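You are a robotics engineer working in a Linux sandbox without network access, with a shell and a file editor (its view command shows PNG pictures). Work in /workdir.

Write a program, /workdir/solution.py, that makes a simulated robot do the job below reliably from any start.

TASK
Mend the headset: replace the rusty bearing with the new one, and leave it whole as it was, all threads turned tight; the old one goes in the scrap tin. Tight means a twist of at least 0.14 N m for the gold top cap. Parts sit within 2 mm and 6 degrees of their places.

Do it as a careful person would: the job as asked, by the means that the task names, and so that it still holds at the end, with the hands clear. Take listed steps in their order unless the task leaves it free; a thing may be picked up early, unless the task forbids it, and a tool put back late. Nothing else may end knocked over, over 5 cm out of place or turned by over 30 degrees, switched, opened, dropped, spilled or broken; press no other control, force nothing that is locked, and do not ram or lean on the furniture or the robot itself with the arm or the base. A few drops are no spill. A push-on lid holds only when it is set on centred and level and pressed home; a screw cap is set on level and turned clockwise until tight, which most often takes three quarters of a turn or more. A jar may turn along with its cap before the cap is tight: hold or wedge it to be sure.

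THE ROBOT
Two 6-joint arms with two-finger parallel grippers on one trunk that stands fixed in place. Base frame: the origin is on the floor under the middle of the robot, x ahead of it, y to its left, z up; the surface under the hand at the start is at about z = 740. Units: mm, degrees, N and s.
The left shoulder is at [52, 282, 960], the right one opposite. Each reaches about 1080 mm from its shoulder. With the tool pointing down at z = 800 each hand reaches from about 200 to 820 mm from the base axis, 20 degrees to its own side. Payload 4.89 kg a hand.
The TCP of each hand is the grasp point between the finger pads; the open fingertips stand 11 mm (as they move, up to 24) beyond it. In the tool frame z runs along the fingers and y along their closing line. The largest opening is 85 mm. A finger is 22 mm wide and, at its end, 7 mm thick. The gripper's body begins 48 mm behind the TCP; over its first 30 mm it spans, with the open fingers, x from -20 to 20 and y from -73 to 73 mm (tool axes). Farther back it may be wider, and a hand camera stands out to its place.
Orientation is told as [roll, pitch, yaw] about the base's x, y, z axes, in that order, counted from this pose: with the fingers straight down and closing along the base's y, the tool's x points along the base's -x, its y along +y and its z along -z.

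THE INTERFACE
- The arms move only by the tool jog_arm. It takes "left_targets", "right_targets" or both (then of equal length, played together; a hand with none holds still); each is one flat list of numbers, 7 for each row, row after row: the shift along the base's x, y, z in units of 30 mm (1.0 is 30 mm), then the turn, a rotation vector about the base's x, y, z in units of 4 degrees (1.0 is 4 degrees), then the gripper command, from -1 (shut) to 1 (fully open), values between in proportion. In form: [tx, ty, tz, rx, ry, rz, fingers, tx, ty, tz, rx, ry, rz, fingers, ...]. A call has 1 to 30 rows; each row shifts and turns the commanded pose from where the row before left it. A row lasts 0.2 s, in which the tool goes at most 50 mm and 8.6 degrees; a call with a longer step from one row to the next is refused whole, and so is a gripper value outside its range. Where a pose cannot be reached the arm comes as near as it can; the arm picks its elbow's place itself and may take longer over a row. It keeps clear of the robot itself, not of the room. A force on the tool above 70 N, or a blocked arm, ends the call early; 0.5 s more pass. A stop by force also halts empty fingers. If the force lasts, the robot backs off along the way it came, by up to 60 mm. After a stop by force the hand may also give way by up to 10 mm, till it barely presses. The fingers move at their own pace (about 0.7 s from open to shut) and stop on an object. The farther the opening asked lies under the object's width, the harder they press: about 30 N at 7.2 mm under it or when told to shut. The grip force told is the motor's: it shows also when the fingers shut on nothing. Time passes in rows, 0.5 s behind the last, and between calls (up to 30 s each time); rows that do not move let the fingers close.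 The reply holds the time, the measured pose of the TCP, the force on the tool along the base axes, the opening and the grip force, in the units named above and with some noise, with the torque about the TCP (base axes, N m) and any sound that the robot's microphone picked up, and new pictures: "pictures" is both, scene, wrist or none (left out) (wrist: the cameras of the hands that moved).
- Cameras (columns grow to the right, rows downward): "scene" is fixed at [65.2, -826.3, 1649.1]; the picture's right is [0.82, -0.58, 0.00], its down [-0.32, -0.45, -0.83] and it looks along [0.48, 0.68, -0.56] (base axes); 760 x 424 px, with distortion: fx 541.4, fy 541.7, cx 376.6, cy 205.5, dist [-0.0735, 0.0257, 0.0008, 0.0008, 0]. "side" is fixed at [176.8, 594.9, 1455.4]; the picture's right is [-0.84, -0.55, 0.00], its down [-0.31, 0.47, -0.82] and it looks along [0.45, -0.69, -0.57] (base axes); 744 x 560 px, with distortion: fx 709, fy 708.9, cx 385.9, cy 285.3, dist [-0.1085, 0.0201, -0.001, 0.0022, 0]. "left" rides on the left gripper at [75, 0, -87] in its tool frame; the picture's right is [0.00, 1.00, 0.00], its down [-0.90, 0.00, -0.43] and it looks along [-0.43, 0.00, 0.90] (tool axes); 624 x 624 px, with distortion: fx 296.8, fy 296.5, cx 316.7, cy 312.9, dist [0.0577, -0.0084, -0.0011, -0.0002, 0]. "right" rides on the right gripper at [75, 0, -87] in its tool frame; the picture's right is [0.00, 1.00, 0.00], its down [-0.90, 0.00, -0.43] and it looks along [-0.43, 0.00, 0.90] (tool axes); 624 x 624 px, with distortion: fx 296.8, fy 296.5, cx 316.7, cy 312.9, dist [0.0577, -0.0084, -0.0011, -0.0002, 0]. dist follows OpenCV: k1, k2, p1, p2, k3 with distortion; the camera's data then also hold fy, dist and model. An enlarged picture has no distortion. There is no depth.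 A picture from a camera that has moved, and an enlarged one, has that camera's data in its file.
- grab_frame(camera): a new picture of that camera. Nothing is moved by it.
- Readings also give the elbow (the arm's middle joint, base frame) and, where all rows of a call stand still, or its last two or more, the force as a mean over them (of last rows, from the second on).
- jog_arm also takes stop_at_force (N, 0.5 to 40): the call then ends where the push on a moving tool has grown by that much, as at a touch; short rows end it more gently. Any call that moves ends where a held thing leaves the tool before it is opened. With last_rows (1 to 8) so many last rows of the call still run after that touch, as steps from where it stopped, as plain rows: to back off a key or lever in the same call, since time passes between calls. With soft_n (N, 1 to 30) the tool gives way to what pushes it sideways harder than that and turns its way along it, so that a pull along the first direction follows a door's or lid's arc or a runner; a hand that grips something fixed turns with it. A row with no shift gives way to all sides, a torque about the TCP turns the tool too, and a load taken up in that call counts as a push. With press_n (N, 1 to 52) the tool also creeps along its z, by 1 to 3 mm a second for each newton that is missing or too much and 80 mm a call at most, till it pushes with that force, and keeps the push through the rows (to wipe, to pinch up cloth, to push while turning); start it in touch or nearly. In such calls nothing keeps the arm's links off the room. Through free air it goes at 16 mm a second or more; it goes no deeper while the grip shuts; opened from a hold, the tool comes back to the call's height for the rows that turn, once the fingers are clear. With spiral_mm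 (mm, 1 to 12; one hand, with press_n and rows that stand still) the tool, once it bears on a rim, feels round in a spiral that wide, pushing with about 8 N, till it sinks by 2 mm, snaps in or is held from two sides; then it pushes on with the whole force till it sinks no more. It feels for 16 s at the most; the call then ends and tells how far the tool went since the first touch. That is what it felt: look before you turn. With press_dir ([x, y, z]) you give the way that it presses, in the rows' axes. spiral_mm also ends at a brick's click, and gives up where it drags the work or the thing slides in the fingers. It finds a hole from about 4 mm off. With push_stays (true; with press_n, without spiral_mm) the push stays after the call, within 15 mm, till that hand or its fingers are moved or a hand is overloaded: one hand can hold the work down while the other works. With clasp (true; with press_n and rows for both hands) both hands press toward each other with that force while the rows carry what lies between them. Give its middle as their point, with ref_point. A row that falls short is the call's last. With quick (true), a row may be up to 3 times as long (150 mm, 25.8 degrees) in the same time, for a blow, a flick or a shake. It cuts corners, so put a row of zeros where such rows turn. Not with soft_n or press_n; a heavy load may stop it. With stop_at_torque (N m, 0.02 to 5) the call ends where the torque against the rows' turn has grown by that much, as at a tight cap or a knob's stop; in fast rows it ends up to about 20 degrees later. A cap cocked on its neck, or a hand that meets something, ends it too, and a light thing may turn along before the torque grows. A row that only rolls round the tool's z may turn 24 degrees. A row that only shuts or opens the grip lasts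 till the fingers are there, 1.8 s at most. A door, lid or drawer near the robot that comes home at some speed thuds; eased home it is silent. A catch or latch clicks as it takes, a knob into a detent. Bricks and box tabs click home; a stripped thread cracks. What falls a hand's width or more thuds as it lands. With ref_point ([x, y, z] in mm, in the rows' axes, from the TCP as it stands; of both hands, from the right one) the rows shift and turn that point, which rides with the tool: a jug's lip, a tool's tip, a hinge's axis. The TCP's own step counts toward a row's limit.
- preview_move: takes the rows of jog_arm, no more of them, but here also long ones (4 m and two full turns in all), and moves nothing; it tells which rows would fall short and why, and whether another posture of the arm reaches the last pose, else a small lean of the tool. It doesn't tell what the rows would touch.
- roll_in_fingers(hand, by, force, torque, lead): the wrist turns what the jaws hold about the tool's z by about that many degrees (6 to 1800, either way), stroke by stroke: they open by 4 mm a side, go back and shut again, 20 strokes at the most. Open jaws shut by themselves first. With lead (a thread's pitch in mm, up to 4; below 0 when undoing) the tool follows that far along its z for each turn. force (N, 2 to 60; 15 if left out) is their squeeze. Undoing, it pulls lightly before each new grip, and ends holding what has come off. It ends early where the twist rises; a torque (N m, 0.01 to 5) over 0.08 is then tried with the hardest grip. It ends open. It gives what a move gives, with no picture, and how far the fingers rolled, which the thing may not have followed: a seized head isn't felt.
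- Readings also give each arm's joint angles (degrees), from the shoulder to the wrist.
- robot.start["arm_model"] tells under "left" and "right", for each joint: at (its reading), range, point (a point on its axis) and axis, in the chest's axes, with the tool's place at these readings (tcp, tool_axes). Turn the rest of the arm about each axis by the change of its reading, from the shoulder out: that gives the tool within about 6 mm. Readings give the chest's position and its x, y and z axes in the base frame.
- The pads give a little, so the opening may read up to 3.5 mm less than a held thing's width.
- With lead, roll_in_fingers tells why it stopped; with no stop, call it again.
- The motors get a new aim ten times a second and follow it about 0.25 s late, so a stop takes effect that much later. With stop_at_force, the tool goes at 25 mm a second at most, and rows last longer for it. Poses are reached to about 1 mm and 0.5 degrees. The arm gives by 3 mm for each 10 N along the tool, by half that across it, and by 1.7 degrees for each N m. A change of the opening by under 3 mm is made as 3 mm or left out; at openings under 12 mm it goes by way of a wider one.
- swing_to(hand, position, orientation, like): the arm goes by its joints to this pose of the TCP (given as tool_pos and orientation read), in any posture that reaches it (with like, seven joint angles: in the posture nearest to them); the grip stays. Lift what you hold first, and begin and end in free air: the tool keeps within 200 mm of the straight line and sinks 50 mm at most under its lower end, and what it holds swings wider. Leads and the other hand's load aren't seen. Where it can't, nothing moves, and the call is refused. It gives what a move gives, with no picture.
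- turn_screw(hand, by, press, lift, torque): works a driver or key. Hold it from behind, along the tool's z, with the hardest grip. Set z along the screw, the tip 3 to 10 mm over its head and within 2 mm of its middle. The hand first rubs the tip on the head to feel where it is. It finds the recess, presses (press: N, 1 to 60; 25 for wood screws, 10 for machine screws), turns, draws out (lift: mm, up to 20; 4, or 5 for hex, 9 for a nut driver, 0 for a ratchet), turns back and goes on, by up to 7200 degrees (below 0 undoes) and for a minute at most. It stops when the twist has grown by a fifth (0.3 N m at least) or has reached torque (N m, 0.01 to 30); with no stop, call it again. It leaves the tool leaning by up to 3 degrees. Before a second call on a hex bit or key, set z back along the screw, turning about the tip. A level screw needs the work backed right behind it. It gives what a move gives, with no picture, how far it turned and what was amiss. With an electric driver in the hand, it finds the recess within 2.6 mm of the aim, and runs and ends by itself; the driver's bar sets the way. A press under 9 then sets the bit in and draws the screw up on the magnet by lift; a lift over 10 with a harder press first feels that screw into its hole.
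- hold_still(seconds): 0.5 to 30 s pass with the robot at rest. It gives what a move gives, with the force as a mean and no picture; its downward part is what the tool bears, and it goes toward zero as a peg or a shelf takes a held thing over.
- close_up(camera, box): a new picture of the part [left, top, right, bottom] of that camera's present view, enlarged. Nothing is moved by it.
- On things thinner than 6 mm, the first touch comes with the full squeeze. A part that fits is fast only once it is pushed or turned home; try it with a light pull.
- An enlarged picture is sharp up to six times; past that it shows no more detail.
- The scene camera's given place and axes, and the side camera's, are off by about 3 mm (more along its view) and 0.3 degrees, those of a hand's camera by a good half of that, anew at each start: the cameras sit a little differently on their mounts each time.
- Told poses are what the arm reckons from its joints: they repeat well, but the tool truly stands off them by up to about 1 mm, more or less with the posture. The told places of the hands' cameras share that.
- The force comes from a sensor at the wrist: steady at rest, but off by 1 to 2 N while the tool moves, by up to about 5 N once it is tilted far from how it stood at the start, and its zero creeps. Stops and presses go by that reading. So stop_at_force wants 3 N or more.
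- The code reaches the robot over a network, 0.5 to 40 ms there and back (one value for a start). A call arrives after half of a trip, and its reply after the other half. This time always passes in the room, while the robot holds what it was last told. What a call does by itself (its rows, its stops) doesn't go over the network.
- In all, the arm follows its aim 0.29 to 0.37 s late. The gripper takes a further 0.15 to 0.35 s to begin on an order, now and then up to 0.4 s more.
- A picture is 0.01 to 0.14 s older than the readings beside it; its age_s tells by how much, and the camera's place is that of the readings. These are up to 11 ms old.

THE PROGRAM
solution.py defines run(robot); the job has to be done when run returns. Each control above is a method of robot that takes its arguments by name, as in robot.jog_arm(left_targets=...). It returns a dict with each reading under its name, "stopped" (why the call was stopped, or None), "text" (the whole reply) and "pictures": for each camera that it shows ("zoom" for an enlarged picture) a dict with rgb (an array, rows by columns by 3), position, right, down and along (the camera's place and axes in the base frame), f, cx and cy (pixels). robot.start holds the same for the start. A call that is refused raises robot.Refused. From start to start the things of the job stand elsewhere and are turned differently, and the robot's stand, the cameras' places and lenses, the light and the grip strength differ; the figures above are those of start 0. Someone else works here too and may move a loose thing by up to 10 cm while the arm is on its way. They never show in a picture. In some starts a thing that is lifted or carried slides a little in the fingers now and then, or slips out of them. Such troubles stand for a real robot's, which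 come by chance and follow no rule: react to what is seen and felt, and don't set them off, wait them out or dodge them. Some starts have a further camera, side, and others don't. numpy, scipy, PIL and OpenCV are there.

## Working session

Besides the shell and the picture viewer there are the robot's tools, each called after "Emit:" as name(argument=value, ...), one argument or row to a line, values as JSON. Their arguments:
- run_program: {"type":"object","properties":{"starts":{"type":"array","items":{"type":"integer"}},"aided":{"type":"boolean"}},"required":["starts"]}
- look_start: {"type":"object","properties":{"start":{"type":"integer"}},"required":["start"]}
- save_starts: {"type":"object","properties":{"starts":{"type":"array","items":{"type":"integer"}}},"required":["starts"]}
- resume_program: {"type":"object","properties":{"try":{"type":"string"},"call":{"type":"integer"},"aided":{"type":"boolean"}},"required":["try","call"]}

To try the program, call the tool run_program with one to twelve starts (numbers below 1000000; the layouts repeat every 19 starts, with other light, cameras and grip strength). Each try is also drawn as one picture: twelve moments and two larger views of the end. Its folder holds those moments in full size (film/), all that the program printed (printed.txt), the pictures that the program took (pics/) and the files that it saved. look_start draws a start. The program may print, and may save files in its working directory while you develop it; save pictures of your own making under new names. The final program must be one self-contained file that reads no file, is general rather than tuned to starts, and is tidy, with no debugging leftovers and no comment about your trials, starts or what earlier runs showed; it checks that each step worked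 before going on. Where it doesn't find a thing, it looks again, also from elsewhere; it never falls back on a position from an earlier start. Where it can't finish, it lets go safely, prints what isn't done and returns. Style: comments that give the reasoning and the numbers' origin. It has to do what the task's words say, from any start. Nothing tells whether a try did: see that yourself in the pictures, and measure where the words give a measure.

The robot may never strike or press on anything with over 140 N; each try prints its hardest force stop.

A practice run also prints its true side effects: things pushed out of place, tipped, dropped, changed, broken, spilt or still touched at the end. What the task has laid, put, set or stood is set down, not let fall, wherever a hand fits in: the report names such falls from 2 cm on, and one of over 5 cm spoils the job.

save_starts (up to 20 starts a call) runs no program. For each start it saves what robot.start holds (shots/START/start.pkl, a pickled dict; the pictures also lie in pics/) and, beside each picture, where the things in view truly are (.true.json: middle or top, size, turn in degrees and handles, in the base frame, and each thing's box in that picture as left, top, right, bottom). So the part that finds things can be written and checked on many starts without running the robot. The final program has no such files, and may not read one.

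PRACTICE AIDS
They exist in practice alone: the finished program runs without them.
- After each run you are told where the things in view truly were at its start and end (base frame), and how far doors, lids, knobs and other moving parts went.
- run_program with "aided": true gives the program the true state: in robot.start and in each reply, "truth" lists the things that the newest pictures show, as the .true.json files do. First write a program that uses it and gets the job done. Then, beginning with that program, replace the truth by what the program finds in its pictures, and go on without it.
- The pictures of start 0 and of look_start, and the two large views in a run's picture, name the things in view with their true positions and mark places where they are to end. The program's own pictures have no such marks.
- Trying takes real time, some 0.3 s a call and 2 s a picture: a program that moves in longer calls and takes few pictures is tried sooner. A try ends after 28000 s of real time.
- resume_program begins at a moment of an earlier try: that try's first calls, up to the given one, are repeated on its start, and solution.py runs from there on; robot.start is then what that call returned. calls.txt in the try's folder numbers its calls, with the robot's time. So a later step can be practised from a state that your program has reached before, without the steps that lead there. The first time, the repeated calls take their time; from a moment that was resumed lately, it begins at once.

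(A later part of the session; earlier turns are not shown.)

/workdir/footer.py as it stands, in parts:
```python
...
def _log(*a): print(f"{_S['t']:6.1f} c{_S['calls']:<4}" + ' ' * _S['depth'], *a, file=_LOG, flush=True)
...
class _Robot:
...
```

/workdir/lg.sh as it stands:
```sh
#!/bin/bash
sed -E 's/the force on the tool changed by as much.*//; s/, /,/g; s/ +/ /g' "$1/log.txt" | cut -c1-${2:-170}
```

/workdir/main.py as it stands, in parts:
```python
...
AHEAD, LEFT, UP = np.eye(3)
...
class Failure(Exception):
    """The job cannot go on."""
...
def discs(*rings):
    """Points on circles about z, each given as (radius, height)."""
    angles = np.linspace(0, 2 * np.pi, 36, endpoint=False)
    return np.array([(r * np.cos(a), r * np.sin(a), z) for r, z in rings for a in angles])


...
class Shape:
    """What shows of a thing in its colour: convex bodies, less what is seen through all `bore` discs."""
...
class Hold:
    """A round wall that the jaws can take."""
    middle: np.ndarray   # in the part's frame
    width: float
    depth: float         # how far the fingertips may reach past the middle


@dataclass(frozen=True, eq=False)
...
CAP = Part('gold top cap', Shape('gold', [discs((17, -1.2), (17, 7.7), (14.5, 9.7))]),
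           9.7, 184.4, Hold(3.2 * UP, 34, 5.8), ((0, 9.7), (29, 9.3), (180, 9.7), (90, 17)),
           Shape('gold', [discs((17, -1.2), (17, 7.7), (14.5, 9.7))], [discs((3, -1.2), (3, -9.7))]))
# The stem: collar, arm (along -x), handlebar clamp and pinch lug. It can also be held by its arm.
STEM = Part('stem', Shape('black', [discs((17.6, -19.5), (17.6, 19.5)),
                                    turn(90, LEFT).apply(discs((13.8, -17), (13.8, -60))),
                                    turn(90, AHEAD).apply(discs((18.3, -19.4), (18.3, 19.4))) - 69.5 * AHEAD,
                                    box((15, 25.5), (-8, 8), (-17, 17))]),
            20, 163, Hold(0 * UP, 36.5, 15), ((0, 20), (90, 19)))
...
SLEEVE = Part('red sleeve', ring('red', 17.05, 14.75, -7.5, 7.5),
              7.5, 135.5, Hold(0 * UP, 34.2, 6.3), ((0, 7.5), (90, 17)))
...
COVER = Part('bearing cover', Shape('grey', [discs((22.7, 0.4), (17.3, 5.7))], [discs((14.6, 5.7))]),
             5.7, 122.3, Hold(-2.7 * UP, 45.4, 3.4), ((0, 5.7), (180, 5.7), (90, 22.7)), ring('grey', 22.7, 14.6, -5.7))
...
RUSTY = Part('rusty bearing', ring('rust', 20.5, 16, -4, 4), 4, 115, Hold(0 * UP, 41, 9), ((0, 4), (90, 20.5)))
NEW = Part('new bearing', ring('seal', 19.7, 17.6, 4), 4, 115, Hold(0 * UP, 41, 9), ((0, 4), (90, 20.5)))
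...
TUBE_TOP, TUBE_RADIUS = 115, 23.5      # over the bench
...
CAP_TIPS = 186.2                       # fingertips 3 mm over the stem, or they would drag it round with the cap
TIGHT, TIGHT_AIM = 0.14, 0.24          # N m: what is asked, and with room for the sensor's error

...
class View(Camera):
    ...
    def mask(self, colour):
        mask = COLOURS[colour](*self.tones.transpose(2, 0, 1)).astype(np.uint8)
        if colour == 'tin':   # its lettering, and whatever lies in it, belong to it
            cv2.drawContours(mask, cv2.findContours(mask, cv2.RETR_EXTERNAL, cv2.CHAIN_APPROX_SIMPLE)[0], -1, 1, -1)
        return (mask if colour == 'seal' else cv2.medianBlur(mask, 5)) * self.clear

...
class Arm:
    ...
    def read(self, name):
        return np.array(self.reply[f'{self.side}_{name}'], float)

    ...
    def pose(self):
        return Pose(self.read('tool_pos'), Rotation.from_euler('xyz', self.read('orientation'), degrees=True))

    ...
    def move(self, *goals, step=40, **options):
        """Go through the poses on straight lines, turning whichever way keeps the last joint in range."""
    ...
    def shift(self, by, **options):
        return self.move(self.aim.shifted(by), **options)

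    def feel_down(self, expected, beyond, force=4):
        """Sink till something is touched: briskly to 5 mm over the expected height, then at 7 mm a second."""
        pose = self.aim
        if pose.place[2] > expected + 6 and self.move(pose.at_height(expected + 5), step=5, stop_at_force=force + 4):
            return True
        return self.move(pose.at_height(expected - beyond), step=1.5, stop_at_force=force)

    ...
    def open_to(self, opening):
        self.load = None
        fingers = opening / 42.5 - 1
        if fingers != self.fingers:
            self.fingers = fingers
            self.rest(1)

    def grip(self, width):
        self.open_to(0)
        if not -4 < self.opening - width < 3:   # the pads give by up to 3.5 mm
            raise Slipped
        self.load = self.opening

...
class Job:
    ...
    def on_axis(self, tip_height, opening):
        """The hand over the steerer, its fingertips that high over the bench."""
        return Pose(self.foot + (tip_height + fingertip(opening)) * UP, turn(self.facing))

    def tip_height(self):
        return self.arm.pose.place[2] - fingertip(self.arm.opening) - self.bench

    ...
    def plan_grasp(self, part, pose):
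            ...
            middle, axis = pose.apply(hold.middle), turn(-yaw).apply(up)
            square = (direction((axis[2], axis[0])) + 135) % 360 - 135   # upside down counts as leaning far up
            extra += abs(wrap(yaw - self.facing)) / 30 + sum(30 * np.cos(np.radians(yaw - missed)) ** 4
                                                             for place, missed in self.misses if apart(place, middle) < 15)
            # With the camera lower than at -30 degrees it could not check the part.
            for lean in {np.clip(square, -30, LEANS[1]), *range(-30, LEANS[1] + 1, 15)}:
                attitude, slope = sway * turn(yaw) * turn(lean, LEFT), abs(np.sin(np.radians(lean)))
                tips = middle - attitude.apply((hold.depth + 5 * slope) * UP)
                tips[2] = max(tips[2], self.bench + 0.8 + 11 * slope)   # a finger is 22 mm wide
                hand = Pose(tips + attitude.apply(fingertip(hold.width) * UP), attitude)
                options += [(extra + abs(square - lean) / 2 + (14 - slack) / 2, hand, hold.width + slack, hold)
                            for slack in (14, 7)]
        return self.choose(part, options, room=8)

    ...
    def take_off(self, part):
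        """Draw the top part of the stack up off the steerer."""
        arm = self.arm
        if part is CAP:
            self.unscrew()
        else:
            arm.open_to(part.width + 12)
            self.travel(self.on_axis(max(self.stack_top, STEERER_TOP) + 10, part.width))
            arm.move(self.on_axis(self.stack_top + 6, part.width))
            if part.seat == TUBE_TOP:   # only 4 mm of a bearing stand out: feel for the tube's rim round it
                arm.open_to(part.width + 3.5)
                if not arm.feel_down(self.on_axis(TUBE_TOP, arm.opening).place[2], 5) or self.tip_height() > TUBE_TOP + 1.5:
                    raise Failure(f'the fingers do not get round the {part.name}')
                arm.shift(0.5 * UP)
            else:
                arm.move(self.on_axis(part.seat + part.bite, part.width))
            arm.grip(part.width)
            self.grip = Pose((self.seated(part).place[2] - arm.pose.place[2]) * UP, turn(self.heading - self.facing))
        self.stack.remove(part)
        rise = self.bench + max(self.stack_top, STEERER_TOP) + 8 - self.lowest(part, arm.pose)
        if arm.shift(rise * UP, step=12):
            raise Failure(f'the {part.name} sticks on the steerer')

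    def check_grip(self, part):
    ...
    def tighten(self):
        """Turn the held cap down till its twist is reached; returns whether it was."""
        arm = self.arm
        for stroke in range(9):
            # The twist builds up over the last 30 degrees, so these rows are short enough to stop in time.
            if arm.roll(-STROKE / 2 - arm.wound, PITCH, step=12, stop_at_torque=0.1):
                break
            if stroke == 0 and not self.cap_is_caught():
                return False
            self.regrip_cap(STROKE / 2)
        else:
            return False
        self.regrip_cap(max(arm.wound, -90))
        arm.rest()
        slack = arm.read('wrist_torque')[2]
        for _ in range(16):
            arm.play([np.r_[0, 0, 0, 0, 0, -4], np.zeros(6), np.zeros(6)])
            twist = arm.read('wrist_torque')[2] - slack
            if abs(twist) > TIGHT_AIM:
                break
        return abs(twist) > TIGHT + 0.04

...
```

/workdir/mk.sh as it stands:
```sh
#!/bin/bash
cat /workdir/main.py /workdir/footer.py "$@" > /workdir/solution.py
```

```bash
cd /workdir && cp main.py main_v2.py && python3 - <<'EOF'
s = open('main.py').read()
def rep(a, b):
    global s
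    assert s.count(a) == 1, (s.count(a), a)
    s = s.replace(a, b)
rep("""    depth: float         # how far the fingertips may reach past the middle
""", """    depth: float         # how far the fingertips may reach past the middle
    gap: float = 0.8     # and how far they stay over the bench
""")
rep("Hold(3.2 * UP, 34, 5.8), ((0, 9.7), (29, 9.3), (180, 9.7), (90, 17)),\n           Shape('gold', [discs((17, -1.2), (17, 7.7), (14.5, 9.7))], [discs((3, -1.2), (3, -9.7))]))",
    "Hold(3.2 * UP, 34, 5.8, 3.5), ((0, 9.7), (0, 1.2), (29, 9.3), (180, 9.7), (90, 17)))")
rep("self.bench + 0.8 + 11 * slope", "self.bench + hold.gap + 11 * slope")
rep("TIGHT, TIGHT_AIM = 0.14, 0.24 ", "TIGHT, TIGHT_AIM = 0.14, 0.195")
rep("return abs(twist) > TIGHT + 0.04", "return abs(twist) > TIGHT + 0.03")
rep("""        if colour == 'tin':   # its lettering, and whatever lies in it, belong to it
""", """        if colour in ('tin', 'gold'):   # these have no holes, only lettering, contents or glare
""")
rep("""            arm.move(self.on_axis(self.stack_top + 6, part.width))
            if part.seat == TUBE_TOP:   # only 4 mm of a bearing stand out: feel for the tube's rim round it
                arm.open_to(part.width + 3.5)
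                if not arm.feel_down(self.on_axis(TUBE_TOP, arm.opening).place[2], 5) or self.tip_height() > TUBE_TOP + 1.5:
                    raise Failure(f'the fingers do not get round the {part.name}')
                arm.shift(0.5 * UP)
            else:
                arm.move(self.on_axis(part.seat + part.bite, part.width))
            arm.grip(part.width)
""", """            arm.move(self.on_axis(self.stack_top + 10, part.width))
            if arm.move(self.on_axis(max(part.seat + part.bite, TUBE_TOP + 3), part.width), step=5, stop_at_force=8):
                raise Slipped
            if part.seat == TUBE_TOP:   # only 4 mm of a bearing stand out: feel for the tube's rim round it
                arm.open_to(part.width + 3.5)
                arm.feel_down(self.on_axis(TUBE_TOP, arm.opening).place[2], 5)
                arm.shift(0.5 * UP)
            arm.grip(part.width)
""")
rep("""        if arm.shift(rise * UP, step=12):
            raise Failure(f'the {part.name} sticks on the steerer')
""", """        if arm.shift(rise * UP, step=5, stop_at_force=20):   # it has jammed, or the fingers hold the steerer
            raise Slipped
""")
open('main.py', 'w').write(s)
EOF
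cat > stress.py <<'EOF'

# ---- stress: drop each carried part once, somewhere on a travel
import random as _rnd
_D = dict(armed=False, rng=None, skip=0)
_ga = _Robot.__getattr__
def _getattr(s, name):
    g = _ga(s, name)
    if name != 'jog_arm': return g
    def h(**kw):
        job = _D.get('job'); key = [k for k in kw if 'targets' in k][0]
        rows = np.reshape(kw[key], (-1, 7)).copy()
        if _D['armed'] and job and job.arm.load and len(kw) == 1 and len(rows) >= 4:
            path = job.arm.pose.place + np.cumsum(rows[:, :3], 0) * 30
            ok = [k for k in range(len(rows)) if np.abs(rows[k, :3]).max() > 0.2 and path[k][2] > job.bench + 90]
            if ok:
                k = _D['rng'].choice(ok); _D['armed'] = False
                k = max(0, k - 1)
                rows = np.vstack([rows, np.zeros((3, 7))])[:k + 4]
                rows[k:, 6] = (job.arm.load + _D['rng'].uniform(5, 14)) / 42.5 - 1
                g(**{key: rows.ravel().tolist()})
                rep = dict(g(**{key: [0] * 6 + [-1]}))
                rep['stopped'] = 'the held thing left the tool'
                _log('!!!! DROPPED near', path[min(k + 1, len(path) - 1)] - job.foot)
                return rep
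        return g(**kw)
    return h
_Robot.__getattr__ = _getattr
_carry = Job.carry
def _c(self, part, deliver):
    if _D['rng'] is None: _D['rng'] = _rnd.Random(int(self.foot.sum() * 1000))
    _D['job'] = self; _D['armed'] = _D['rng'].random() < PDROP and part.name in WHICH
    return _carry(self, part, deliver)
Job.carry = _c
PDROP = 1.0
WHICH = [p.name for p in (CAP, STEM, SLEEVE, COVER, RUSTY, NEW)]
EOF
./mk.sh stress.py
```

```text
(no output)
```

Emit:
run_program(
  starts=[21,22,24,29,31,33],
  aided=true,
)

```text
start 21: the program ran to its end; ended at 275 s after 160 calls; force stops 0; side effects: hs stem on the floor; picture: runs/020_start21/film.png
truly, at the start (base frame, mm): green head tube middle [655.0, -25.0, 815.0], turned -90.0 degrees; new bearing middle [638.0, -137.0, 762.0], turned -90.0 degrees; black bearing cover middle [655.0, -25.0, 862.0], turned -90.0 degrees; red steerer sleeve middle [655.0, -25.0, 875.0], turned -90.0 degrees; short black stem middle [623.0, -25.0, 903.0], turned -90.0 degrees; gold top cap middle [655.0, -25.0, 924.0], turned -90.0 degrees; scrap tin top [728.0, -212.0, 744.0], turned -92.0 degrees; black cog spacer middle [625.0, 260.0, 761.0], turned -90.0 degrees; black cog spacer middle [695.0, 260.0, 761.0], turned -90.0 degrees; black cog spacer middle [625.0, 330.0, 761.0], turned -90.0 degrees; gold base shim middle [695.0, 330.0, 761.0], turned -90.0 degrees
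truly, at the end (base frame, mm): green head tube middle [655.0, -25.0, 815.0], turned -90.0 degrees; new bearing middle [638.0, -137.0, 762.0], turned -90.0 degrees; black bearing cover middle [655.0, -25.0, 863.0], turned -90.0 degrees; red steerer sleeve middle [655.0, -25.0, 876.0], turned -90.0 degrees; short black stem middle [421.0, -192.0, 20.0], turned -78.0 degrees; gold top cap middle [523.0, -98.0, 750.0], turned -71.0 degrees; scrap tin top [728.0, -212.0, 744.0], turned -92.0 degrees; scrap tin middle [728.0, -212.0, 754.0], turned -92.0 degrees; black cog spacer middle [625.0, 260.0, 761.0], turned -90.0 degrees
Stopped: the stem is nowhere to be seen. Not done: take off the stem; take off the red sleeve; take off the bearing cover; put the rusty bearing in the tin; fit the new bearing; fit the bearing cover; fit the red sleeve; fit the stem; screw the cap tight; check the stem's heading.
t 274.6 calls 160 views 51 cpu 88

start 22: the program ran to its end; ended at 332 s after 180 calls; force stops 0; side effects: none; picture: runs/020_start22/film.png
truly, at the start (base frame, mm): green head tube middle [605.0, 225.0, 815.0], turned -90.0 degrees; new bearing middle [588.0, 113.0, 762.0], turned -90.0 degrees; black bearing cover middle [605.0, 225.0, 862.0], turned -90.0 degrees; red steerer sleeve middle [605.0, 225.0, 875.0], turned -90.0 degrees; short black stem middle [573.0, 225.0, 903.0], turned -90.0 degrees; gold top cap middle [605.0, 225.0, 924.0], turned -90.0 degrees; scrap tin top [682.0, 41.0, 744.0], turned -80.0 degrees
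truly, at the end (base frame, mm): green head tube middle [605.0, 225.0, 815.0], turned -90.0 degrees; new bearing middle [588.0, 113.0, 762.0], turned -90.0 degrees; black bearing cover middle [605.0, 225.0, 863.0], turned -90.0 degrees; red steerer sleeve middle [605.0, 225.0, 876.0], turned -90.0 degrees; short black stem middle [555.0, 310.0, 769.0], turned -62.0 degrees; gold top cap middle [415.0, 225.0, 750.0], turned -54.0 degrees; scrap tin top [682.0, 41.0, 744.0], turned -80.0 degrees; scrap tin middle [682.0, 41.0, 754.0], turned -80.0 degrees; black cog spacer middle [575.0, 510.0, 761.0], turned -90.0 degrees
Stopped: the stem is nowhere to be seen. Not done: take off the stem; take off the red sleeve; take off the bearing cover; put the rusty bearing in the tin; fit the new bearing; fit the bearing cover; fit the red sleeve; fit the stem; screw the cap tight; check the stem's heading.
t 332.2 calls 180 views 72 cpu 145

start 24: the program ran to its end; ended at 309 s after 176 calls; force stops 0; side effects: none; picture: runs/020_start24/film.png
truly, at the start (base frame, mm): green head tube middle [705.0, 25.0, 815.0], turned -90.0 degrees; new bearing middle [688.0, -87.0, 762.0], turned -90.0 degrees; black bearing cover middle [705.0, 25.0, 862.0], turned -90.0 degrees; red steerer sleeve middle [705.0, 25.0, 875.0], turned -90.0 degrees; short black stem middle [673.0, 25.0, 903.0], turned -90.0 degrees; gold top cap middle [705.0, 25.0, 924.0], turned -90.0 degrees; scrap tin top [631.0, -184.0, 744.0], turned -1.0 degrees; scrap tin middle [631.0, -184.0, 754.0], turned -1.0 degrees; black cog spacer middle [675.0, 310.0, 761.0], turned -90.0 degrees; black cog spacer middle [675.0, 380.0, 761.0], turned -90.0 degrees
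truly, at the end (base frame, mm): green head tube middle [705.0, 25.0, 815.0], turned -90.0 degrees; new bearing middle [688.0, -88.0, 762.0], turned -90.0 degrees; black bearing cover middle [705.0, 25.0, 863.0], turned -90.0 degrees; red steerer sleeve middle [705.0, 25.0, 876.0], turned -90.0 degrees; short black stem middle [681.0, -50.0, 765.0], turned -175.0 degrees; gold top cap middle [514.0, 26.0, 750.0], turned 26.0 degrees; scrap tin top [631.0, -184.0, 744.0], turned -1.0 degrees; scrap tin middle [631.0, -184.0, 754.0], turned -1.0 degrees; black cog spacer middle [675.0, 310.0, 761.0], turned -90.0 degrees
Stopped: the stem is nowhere to be seen. Not done: take off the stem; take off the red sleeve; take off the bearing cover; put the rusty bearing in the tin; fit the new bearing; fit the bearing cover; fit the red sleeve; fit the stem; screw the cap tight; check the stem's heading.
t 309.1 calls 176 views 64 cpu 113

start 29: the program ran to its end; ended at 326 s after 219 calls; force stops 0; side effects: none; picture: runs/020_start29/film.png
truly, at the start (base frame, mm): green head tube middle [555.0, 75.0, 815.0], turned -90.0 degrees; new bearing middle [538.0, -37.0, 762.0], turned -90.0 degrees; black bearing cover middle [555.0, 75.0, 862.0], turned -90.0 degrees; red steerer sleeve middle [555.0, 75.0, 875.0], turned -90.0 degrees; short black stem middle [523.0, 75.0, 903.0], turned -90.0 degrees; gold top cap middle [555.0, 75.0, 924.0], turned -90.0 degrees; rusty bearing middle [555.0, 75.0, 855.0], turned -90.0 degrees; scrap tin top [632.0, -90.0, 744.0], turned -96.0 degrees; black cog spacer middle [595.0, 360.0, 761.0], turned -90.0 degrees; black cog spacer middle [665.0, 360.0, 761.0], turned -90.0 degrees; black cog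 spacer middle [525.0, 360.0, 761.0], turned -90.0 degrees; scrap tin middle [632.0, -90.0, 754.0], turned -96.0 degrees; gold base shim middle [595.0, 430.0, 761.0], turned -90.0 degrees; black cog spacer middle [665.0, 430.0, 761.0], turned -90.0 degrees; black cog spacer middle [525.0, 430.0, 761.0], turned -90.0 degrees; red lockring middle [755.0, 360.0, 760.0], turned -90.0 degrees
truly, at the end (base frame, mm): green head tube middle [555.0, 75.0, 815.0], turned -90.0 degrees; new bearing middle [538.0, -37.0, 762.0], turned -90.0 degrees; black bearing cover middle [555.0, 75.0, 863.0], turned -90.0 degrees; red steerer sleeve middle [426.0, -2.0, 747.0], turned -90.0 degrees; short black stem middle [393.0, 149.0, 760.0], turned -90.0 degrees; gold top cap middle [367.0, 74.0, 750.0], turned -20.0 degrees; rusty bearing middle [555.0, 75.0, 855.0], turned -90.0 degrees; scrap tin top [632.0, -90.0, 744.0], turned -96.0 degrees; scrap tin middle [632.0, -90.0, 754.0], turned -96.0 degrees; black cog spacer middle [525.0, 360.0, 761.0], turned -90.0 degrees
Stopped: the bearing cover is nowhere to be seen. Not done: take off the bearing cover; put the rusty bearing in the tin; fit the new bearing; fit the bearing cover; fit the red sleeve; fit the stem; screw the cap tight; check the stem's heading.
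t 325.5 calls 219 views 69 cpu 67

start 31: the program ran to its end; ended at 305 s after 174 calls; force stops 0; side effects: none; picture: runs/020_start31/film.png
truly, at the start (base frame, mm): green head tube middle [555.0, 75.0, 815.0], turned -90.0 degrees; new bearing middle [538.0, -37.0, 762.0], turned -90.0 degrees; black bearing cover middle [555.0, 75.0, 862.0], turned -90.0 degrees; red steerer sleeve middle [555.0, 75.0, 875.0], turned -90.0 degrees; short black stem middle [523.0, 75.0, 903.0], turned -90.0 degrees; gold top cap middle [555.0, 75.0, 924.0], turned -90.0 degrees; scrap tin top [632.0, -91.0, 744.0], turned -93.0 degrees; black cog spacer middle [665.0, 360.0, 761.0], turned -90.0 degrees; black cog spacer middle [595.0, 360.0, 761.0], turned -90.0 degrees; black cog spacer middle [665.0, 430.0, 761.0], turned -90.0 degrees; gold base shim middle [595.0, 430.0, 761.0], turned -90.0 degrees; red lockring middle [755.0, 360.0, 760.0], turned -90.0 degrees; black cog spacer middle [525.0, 360.0, 761.0], turned -90.0 degrees; fifteen-tooth cog middle [755.0, 445.0, 761.0], turned -87.0 degrees; black cog spacer middle [525.0, 430.0, 761.0], turned -90.0 degrees; black cog spacer middle [665.0, 500.0, 761.0], turned -90.0 degrees
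truly, at the end (base frame, mm): green head tube middle [555.0, 75.0, 815.0], turned -91.0 degrees; new bearing middle [538.0, -37.0, 762.0], turned -90.0 degrees; black bearing cover middle [555.0, 75.0, 863.0], turned -91.0 degrees; red steerer sleeve middle [555.0, 75.0, 876.0], turned -91.0 degrees; short black stem middle [482.0, 92.0, 762.0], turned -180.0 degrees; gold top cap middle [363.0, 77.0, 750.0], turned 178.0 degrees; scrap tin top [632.0, -91.0, 744.0], turned -93.0 degrees; scrap tin middle [632.0, -91.0, 754.0], turned -93.0 degrees; black cog spacer middle [525.0, 360.0, 761.0], turned -90.0 degrees
Stopped: the stem is nowhere to be seen. Not done: take off the stem; take off the red sleeve; take off the bearing cover; put the rusty bearing in the tin; fit the new bearing; fit the bearing cover; fit the red sleeve; fit the stem; screw the cap tight; check the stem's heading.
t 304.7 calls 174 views 61 cpu 100

start 33: the program ran to its end; ended at 1132 s after 632 calls; force stops 1, the hardest at 70 N; side effects: none; picture: runs/020_start33/film.png
truly, at the start (base frame, mm): green head tube middle [555.0, 75.0, 815.0], turned -90.0 degrees; new bearing middle [538.0, -37.0, 762.0], turned -90.0 degrees; black bearing cover middle [555.0, 75.0, 862.0], turned -90.0 degrees; red steerer sleeve middle [555.0, 75.0, 875.0], turned -90.0 degrees; short black stem middle [523.0, 75.0, 903.0], turned -90.0 degrees; gold top cap middle [555.0, 75.0, 924.0], turned -90.0 degrees; scrap tin top [630.0, -94.0, 744.0], turned -92.0 degrees; black cog spacer middle [595.0, 360.0, 761.0], turned -90.0 degrees; black cog spacer middle [665.0, 360.0, 761.0], turned -90.0 degrees; black cog spacer middle [525.0, 360.0, 761.0], turned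 -90.0 degrees; gold base shim middle [595.0, 430.0, 761.0], turned -90.0 degrees; black cog spacer middle [665.0, 430.0, 761.0], turned -90.0 degrees; red lockring middle [755.0, 360.0, 760.0], turned -90.0 degrees; black cog spacer middle [525.0, 430.0, 761.0], turned -90.0 degrees; fifteen-tooth cog middle [755.0, 445.0, 761.0], turned -87.0 degrees; black cog spacer middle [595.0, 500.0, 761.0], turned -90.0 degrees
truly, at the end (base frame, mm): green head tube middle [555.0, 75.0, 815.0], turned -90.0 degrees; new bearing middle [555.0, 75.0, 855.0], turned -90.0 degrees; black bearing cover middle [555.0, 75.0, 862.0], turned 91.0 degrees; red steerer sleeve middle [555.0, 75.0, 875.0], turned -101.0 degrees; short black stem middle [523.0, 75.0, 903.0], turned -91.0 degrees; gold top cap middle [555.0, 75.0, 924.0], turned 168.0 degrees; rusty bearing middle [628.0, -90.0, 748.0], turned 174.0 degrees; scrap tin top [630.0, -94.0, 744.0], turned -92.0 degrees; scrap tin middle [630.0, -94.0, 754.0], turned -92.0 degrees; black cog spacer middle [525.0, 360.0, 761.0], turned -90.0 degrees
The headset is mended and the rusty bearing is in the tin.
t 1132.4 calls 632 views 139 cpu 173
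```

```bash
cd /workdir; for s in 21 22 24 29 31; do echo == $s; ./lg.sh runs/020_start$s 190 | grep -E "DROPPED|< recognise|< recover|> recover|< press_stack|RAISED" | awk '/DROPPED/{n=0} {n++; if (n<9) print}'; done
```

```text
== 21
 9.5 c10 < recognise (<[ 635.8 -134.4 764.2] yaw1.7 tilt0.0> 0.93) v7 TRUE [ 638. -137. 762.] yaw0.0 tilt0
 104.2 c70 !!!! DROPPED near [-143.4 1.3 226.2]
 104.2 c70 < set_down RAISED Slipped()
 104.2 c70 < lay_aside RAISED Slipped()
 104.2 c70 > recover gold top cap
 109.5 c76 < recognise (<[518.4 -24.6 746.8] yaw1.4 tilt0.0> 0.99) v12 TRUE [519. -26. 741.] yaw79.0 tilt0
 109.5 c76 < recover 
 114.2 c79 < recognise (<[519.6 -25.7 741.5] yaw-0.5 tilt0.0> 1.00) v13 TRUE [519. -26. 741.] yaw79.0 tilt0
 122.5 c82 < pick_up RAISED Slipped()
 170.0 c111 !!!! DROPPED near [-36.5 10. 219. ]
 170.0 c111 < set_down RAISED Slipped()
 170.0 c111 < lay_aside RAISED Slipped()
 170.0 c111 > recover stem
 176.7 c119 < recognise (<[276.8 206. 630.3] yaw149.8 tilt0.0> 0.00) v21 TRUE [ 452.3 -185.3 20. ] yaw12.0 tilt0
 185.4 c126 < recognise (<[ 417.3 -181.2 630.3] yaw16.1 tilt0.0> 0.00) v25 TRUE [ 452.3 -185.3 20. ] yaw12.0 tilt0
 185.4 c127 < recognise (<[415.3 34.7 630.3] yaw-2.3 tilt0.0> 0.00) v26 TRUE [ 452.3 -185.3 20. ] yaw12.0 tilt0
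 190.8 c130 < recognise (<[ 775.6 -439.4 661. ] yaw-109.7 tilt49.3> 0.00) v28 TRUE [ 452.3 -185.3 20. ] yaw12.0 tilt0
== 22
 9.7 c10 < recognise (<[589.5 114.2 763.1] yaw2.4 tilt0.0> 0.93) v8 TRUE [588. 113. 762.] yaw0.0 tilt0
 103.7 c70 !!!! DROPPED near [-181.3 0. 225.3]
 103.7 c70 < set_down RAISED Slipped()
 103.7 c70 < lay_aside RAISED Slipped()
 103.7 c70 > recover gold top cap
 108.9 c76 < recognise (<[428.7 225.5 754.7] yaw-0.8 tilt0.0> 0.99) v13 TRUE [428. 225. 750.] yaw35.0 tilt0
 108.9 c76 < recover 
 114.0 c79 < recognise (<[427.7 225.3 752.1] yaw-0.2 tilt0.0> 0.99) v14 TRUE [428. 225. 750.] yaw35.0 tilt0
 148.7 c99 !!!! DROPPED near [-96.9 56.1 218.9]
 148.7 c99 < set_down RAISED Slipped()
 148.7 c99 < lay_aside RAISED Slipped()
 148.7 c99 > recover stem
 154.2 c105 < recognise (<[290.4 370.5 863. ] yaw84.6 tilt0.0> 0.00) v18 TRUE [583. 325.5 769. ] yaw29.0 tilt15
 154.2 c106 < recognise (<[578. 311.8 722.8] yaw21.5 tilt36.7> 0.00) v19 TRUE [583. 325.5 769. ] yaw29.0 tilt15
 160.7 c109 < recognise (<[285.5 299.9 847.6] yaw84.3 tilt0.0> 0.00) v21 TRUE [583. 325.5 769. ] yaw29.0 tilt15
 160.7 c110 < recognise (<[584.5 334.1 712.3] yaw32.6 tilt27.1> 0.00) v22 TRUE [583. 325.5 769. ] yaw29.0 tilt15
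== 24
 12.9 c12 < recognise (<[686.3 -85.2 763. ] yaw0.8 tilt0.0> 0.92) v9 TRUE [688. -87. 762.] yaw0.0 tilt0
 103.8 c72 !!!! DROPPED near [-32.6 0.8 224.8]
 103.8 c72 < set_down RAISED Slipped()
 103.8 c72 < lay_aside RAISED Slipped()
 103.8 c72 > recover gold top cap
 118.9 c81 < press_stack 183.52 
 128.3 c90 < recognise (<[566. 135.7 746.1] yaw-0.8 tilt0.0> 0.99) v17 TRUE [568. 137. 750.] yaw116.0 tilt180
 128.3 c90 < recover 
 133.7 c93 < recognise (<[566.9 136.8 743.8] yaw1.9 tilt0.0> 0.99) v18 TRUE [568. 137. 750.] yaw116.0 tilt180
 169.3 c113 !!!! DROPPED near [-98.6 -55.1 218.6]
 169.3 c113 < set_down RAISED Slipped()
 169.3 c113 < lay_aside RAISED Slipped()
 169.3 c113 > recover stem
 174.8 c119 < recognise (<[389.5 -8.7 865.1] yaw84.9 tilt0.0> 0.00) v22 TRUE [683.8 -81.9 765. ] yaw-85.0 tilt90
 174.8 c120 < recognise (<[713.3 -46.4 764. ] yaw11.0 tilt39.9> 0.92) v23 TRUE [683.8 -81.9 765. ] yaw-85.0 tilt90
 174.8 c120 < recover 
 182.1 c123 < recognise (<[723.5 -41.6 751. ] yaw15.2 tilt46.5> 0.00) v24 TRUE [683.8 -81.9 765. ] yaw-85.0 tilt90
== 29
 9.3 c10 < recognise (<[539.9 -37.4 763.2] yaw1.6 tilt0.0> 0.94) v7 TRUE [538. -37. 762.] yaw0.0 tilt0
 104.1 c70 !!!! DROPPED near [-104.2 105.2 187.9]
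 104.1 c70 < set_down RAISED Slipped()
 104.1 c70 < lay_aside RAISED Slipped()
 104.1 c70 > recover gold top cap
 109.9 c76 < recognise (<[449. 179.9 754.1] yaw-1.4 tilt0.0> 0.99) v12 TRUE [450. 180. 750.] yaw70.0 tilt0
 109.9 c76 < recover 
 114.8 c79 < recognise (<[449. 180.2 751.8] yaw0.7 tilt0.0> 0.99) v13 TRUE [450. 180. 750.] yaw70.0 tilt0
 151.2 c99 !!!! DROPPED near [-128.3 74.2 145.1]
 151.2 c99 < set_down RAISED Slipped()
 151.2 c99 < lay_aside RAISED Slipped()
 151.2 c99 > recover stem
 157.2 c105 < recognise (<[535.1 147.9 767.3] yaw-28.0 tilt0.0> 0.88) v17 TRUE [534.4 146.5 766. ] yaw-31.0 tilt9
 157.2 c105 < recover 
 163.1 c108 < recognise (<[534.5 146.6 765.7] yaw-30.7 tilt0.0> 0.93) v18 TRUE [534.4 146.5 766. ] yaw-31.0 tilt9
 203.4 c131 !!!! DROPPED near [-129.1 -75.9 106.2]
 203.4 c131 < set_down RAISED Slipped()
 203.4 c131 < lay_aside RAISED Slipped()
 203.4 c131 > recover red sleeve
 209.4 c137 < recognise (<[430.9 11.8 742.5] yaw-3.0 tilt0.0> 0.89) v23 TRUE [429. 12. 747.] yaw0.0 tilt0
 209.4 c137 < recover 
 214.6 c140 < recognise (<[429. 12.6 747.8] yaw0.4 tilt0.0> 0.96) v24 TRUE [429. 12. 747.] yaw0.0 tilt0
 249.8 c160 !!!! DROPPED near [-33.3 -19.2 215. ]
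 249.8 c160 < set_down RAISED Slipped()
 249.8 c160 < lay_aside RAISED Slipped()
 249.8 c160 > recover bearing cover
 255.2 c166 < recognise (<[604.3 -59. 620.6] yaw3.4 tilt0.0> 0.00) v28 TRUE [555. 75. 863.] yaw0.0 tilt0
 255.2 c167 < recognise (<[ 680.4 -171.6 646.2] yaw22.6 tilt0.0> 0.00) v29 TRUE [555. 75. 863.] yaw0.0 tilt0
 255.2 c168 < recognise (<[669.7 165.7 621. ] yaw-159.0 tilt90.0> 0.00) v30 TRUE [555. 75. 863.] yaw0.0 tilt0
 255.2 c169 < recognise (<[665.9 31.4 601.7] yaw2.2 tilt90.0> 0.00) v31 TRUE [555. 75. 863.] yaw0.0 tilt0
== 31
 9.3 c10 < recognise (<[535.4 -34.4 764.2] yaw4.9 tilt0.0> 0.93) v8 TRUE [538. -37. 762.] yaw0.0 tilt0
 103.7 c70 !!!! DROPPED near [-107. 0.9 225.1]
 103.7 c70 < set_down RAISED Slipped()
 103.7 c70 < lay_aside RAISED Slipped()
 103.7 c70 > recover gold top cap
 111.2 c78 < recognise (<[384.3 39. 746.3] yaw0.5 tilt0.0> 0.99) v14 TRUE [385. 39. 750.] yaw268.0 tilt180
 111.2 c78 < recover 
 116.5 c81 < recognise (<[384.5 39.1 744.6] yaw-0.7 tilt0.0> 0.99) v15 TRUE [385. 39. 750.] yaw268.0 tilt180
 153.3 c101 !!!! DROPPED near [-132.6 -73.4 145.9]
 153.3 c101 < set_down RAISED Slipped()
 153.3 c101 < lay_aside RAISED Slipped()
 153.3 c101 > recover stem
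 159.5 c107 < recognise (<[468.6 67.3 759.3] yaw-120.5 tilt90.0> 0.87) v19 TRUE [482. 60. 762.] yaw-90.0 tilt84
 159.5 c107 < recover 
 167.2 c110 < recognise (<[503. 124.5 760.3] yaw59.3 tilt0.0> 0.92) v20 TRUE [482. 60. 762.] yaw-90.0 tilt84
 173.8 c113 < recognise (<[478. 85.4 777.8] yaw58.6 tilt43.2> 0.00) v21 TRUE [482. 60. 762.] yaw-90.0 tilt84
```

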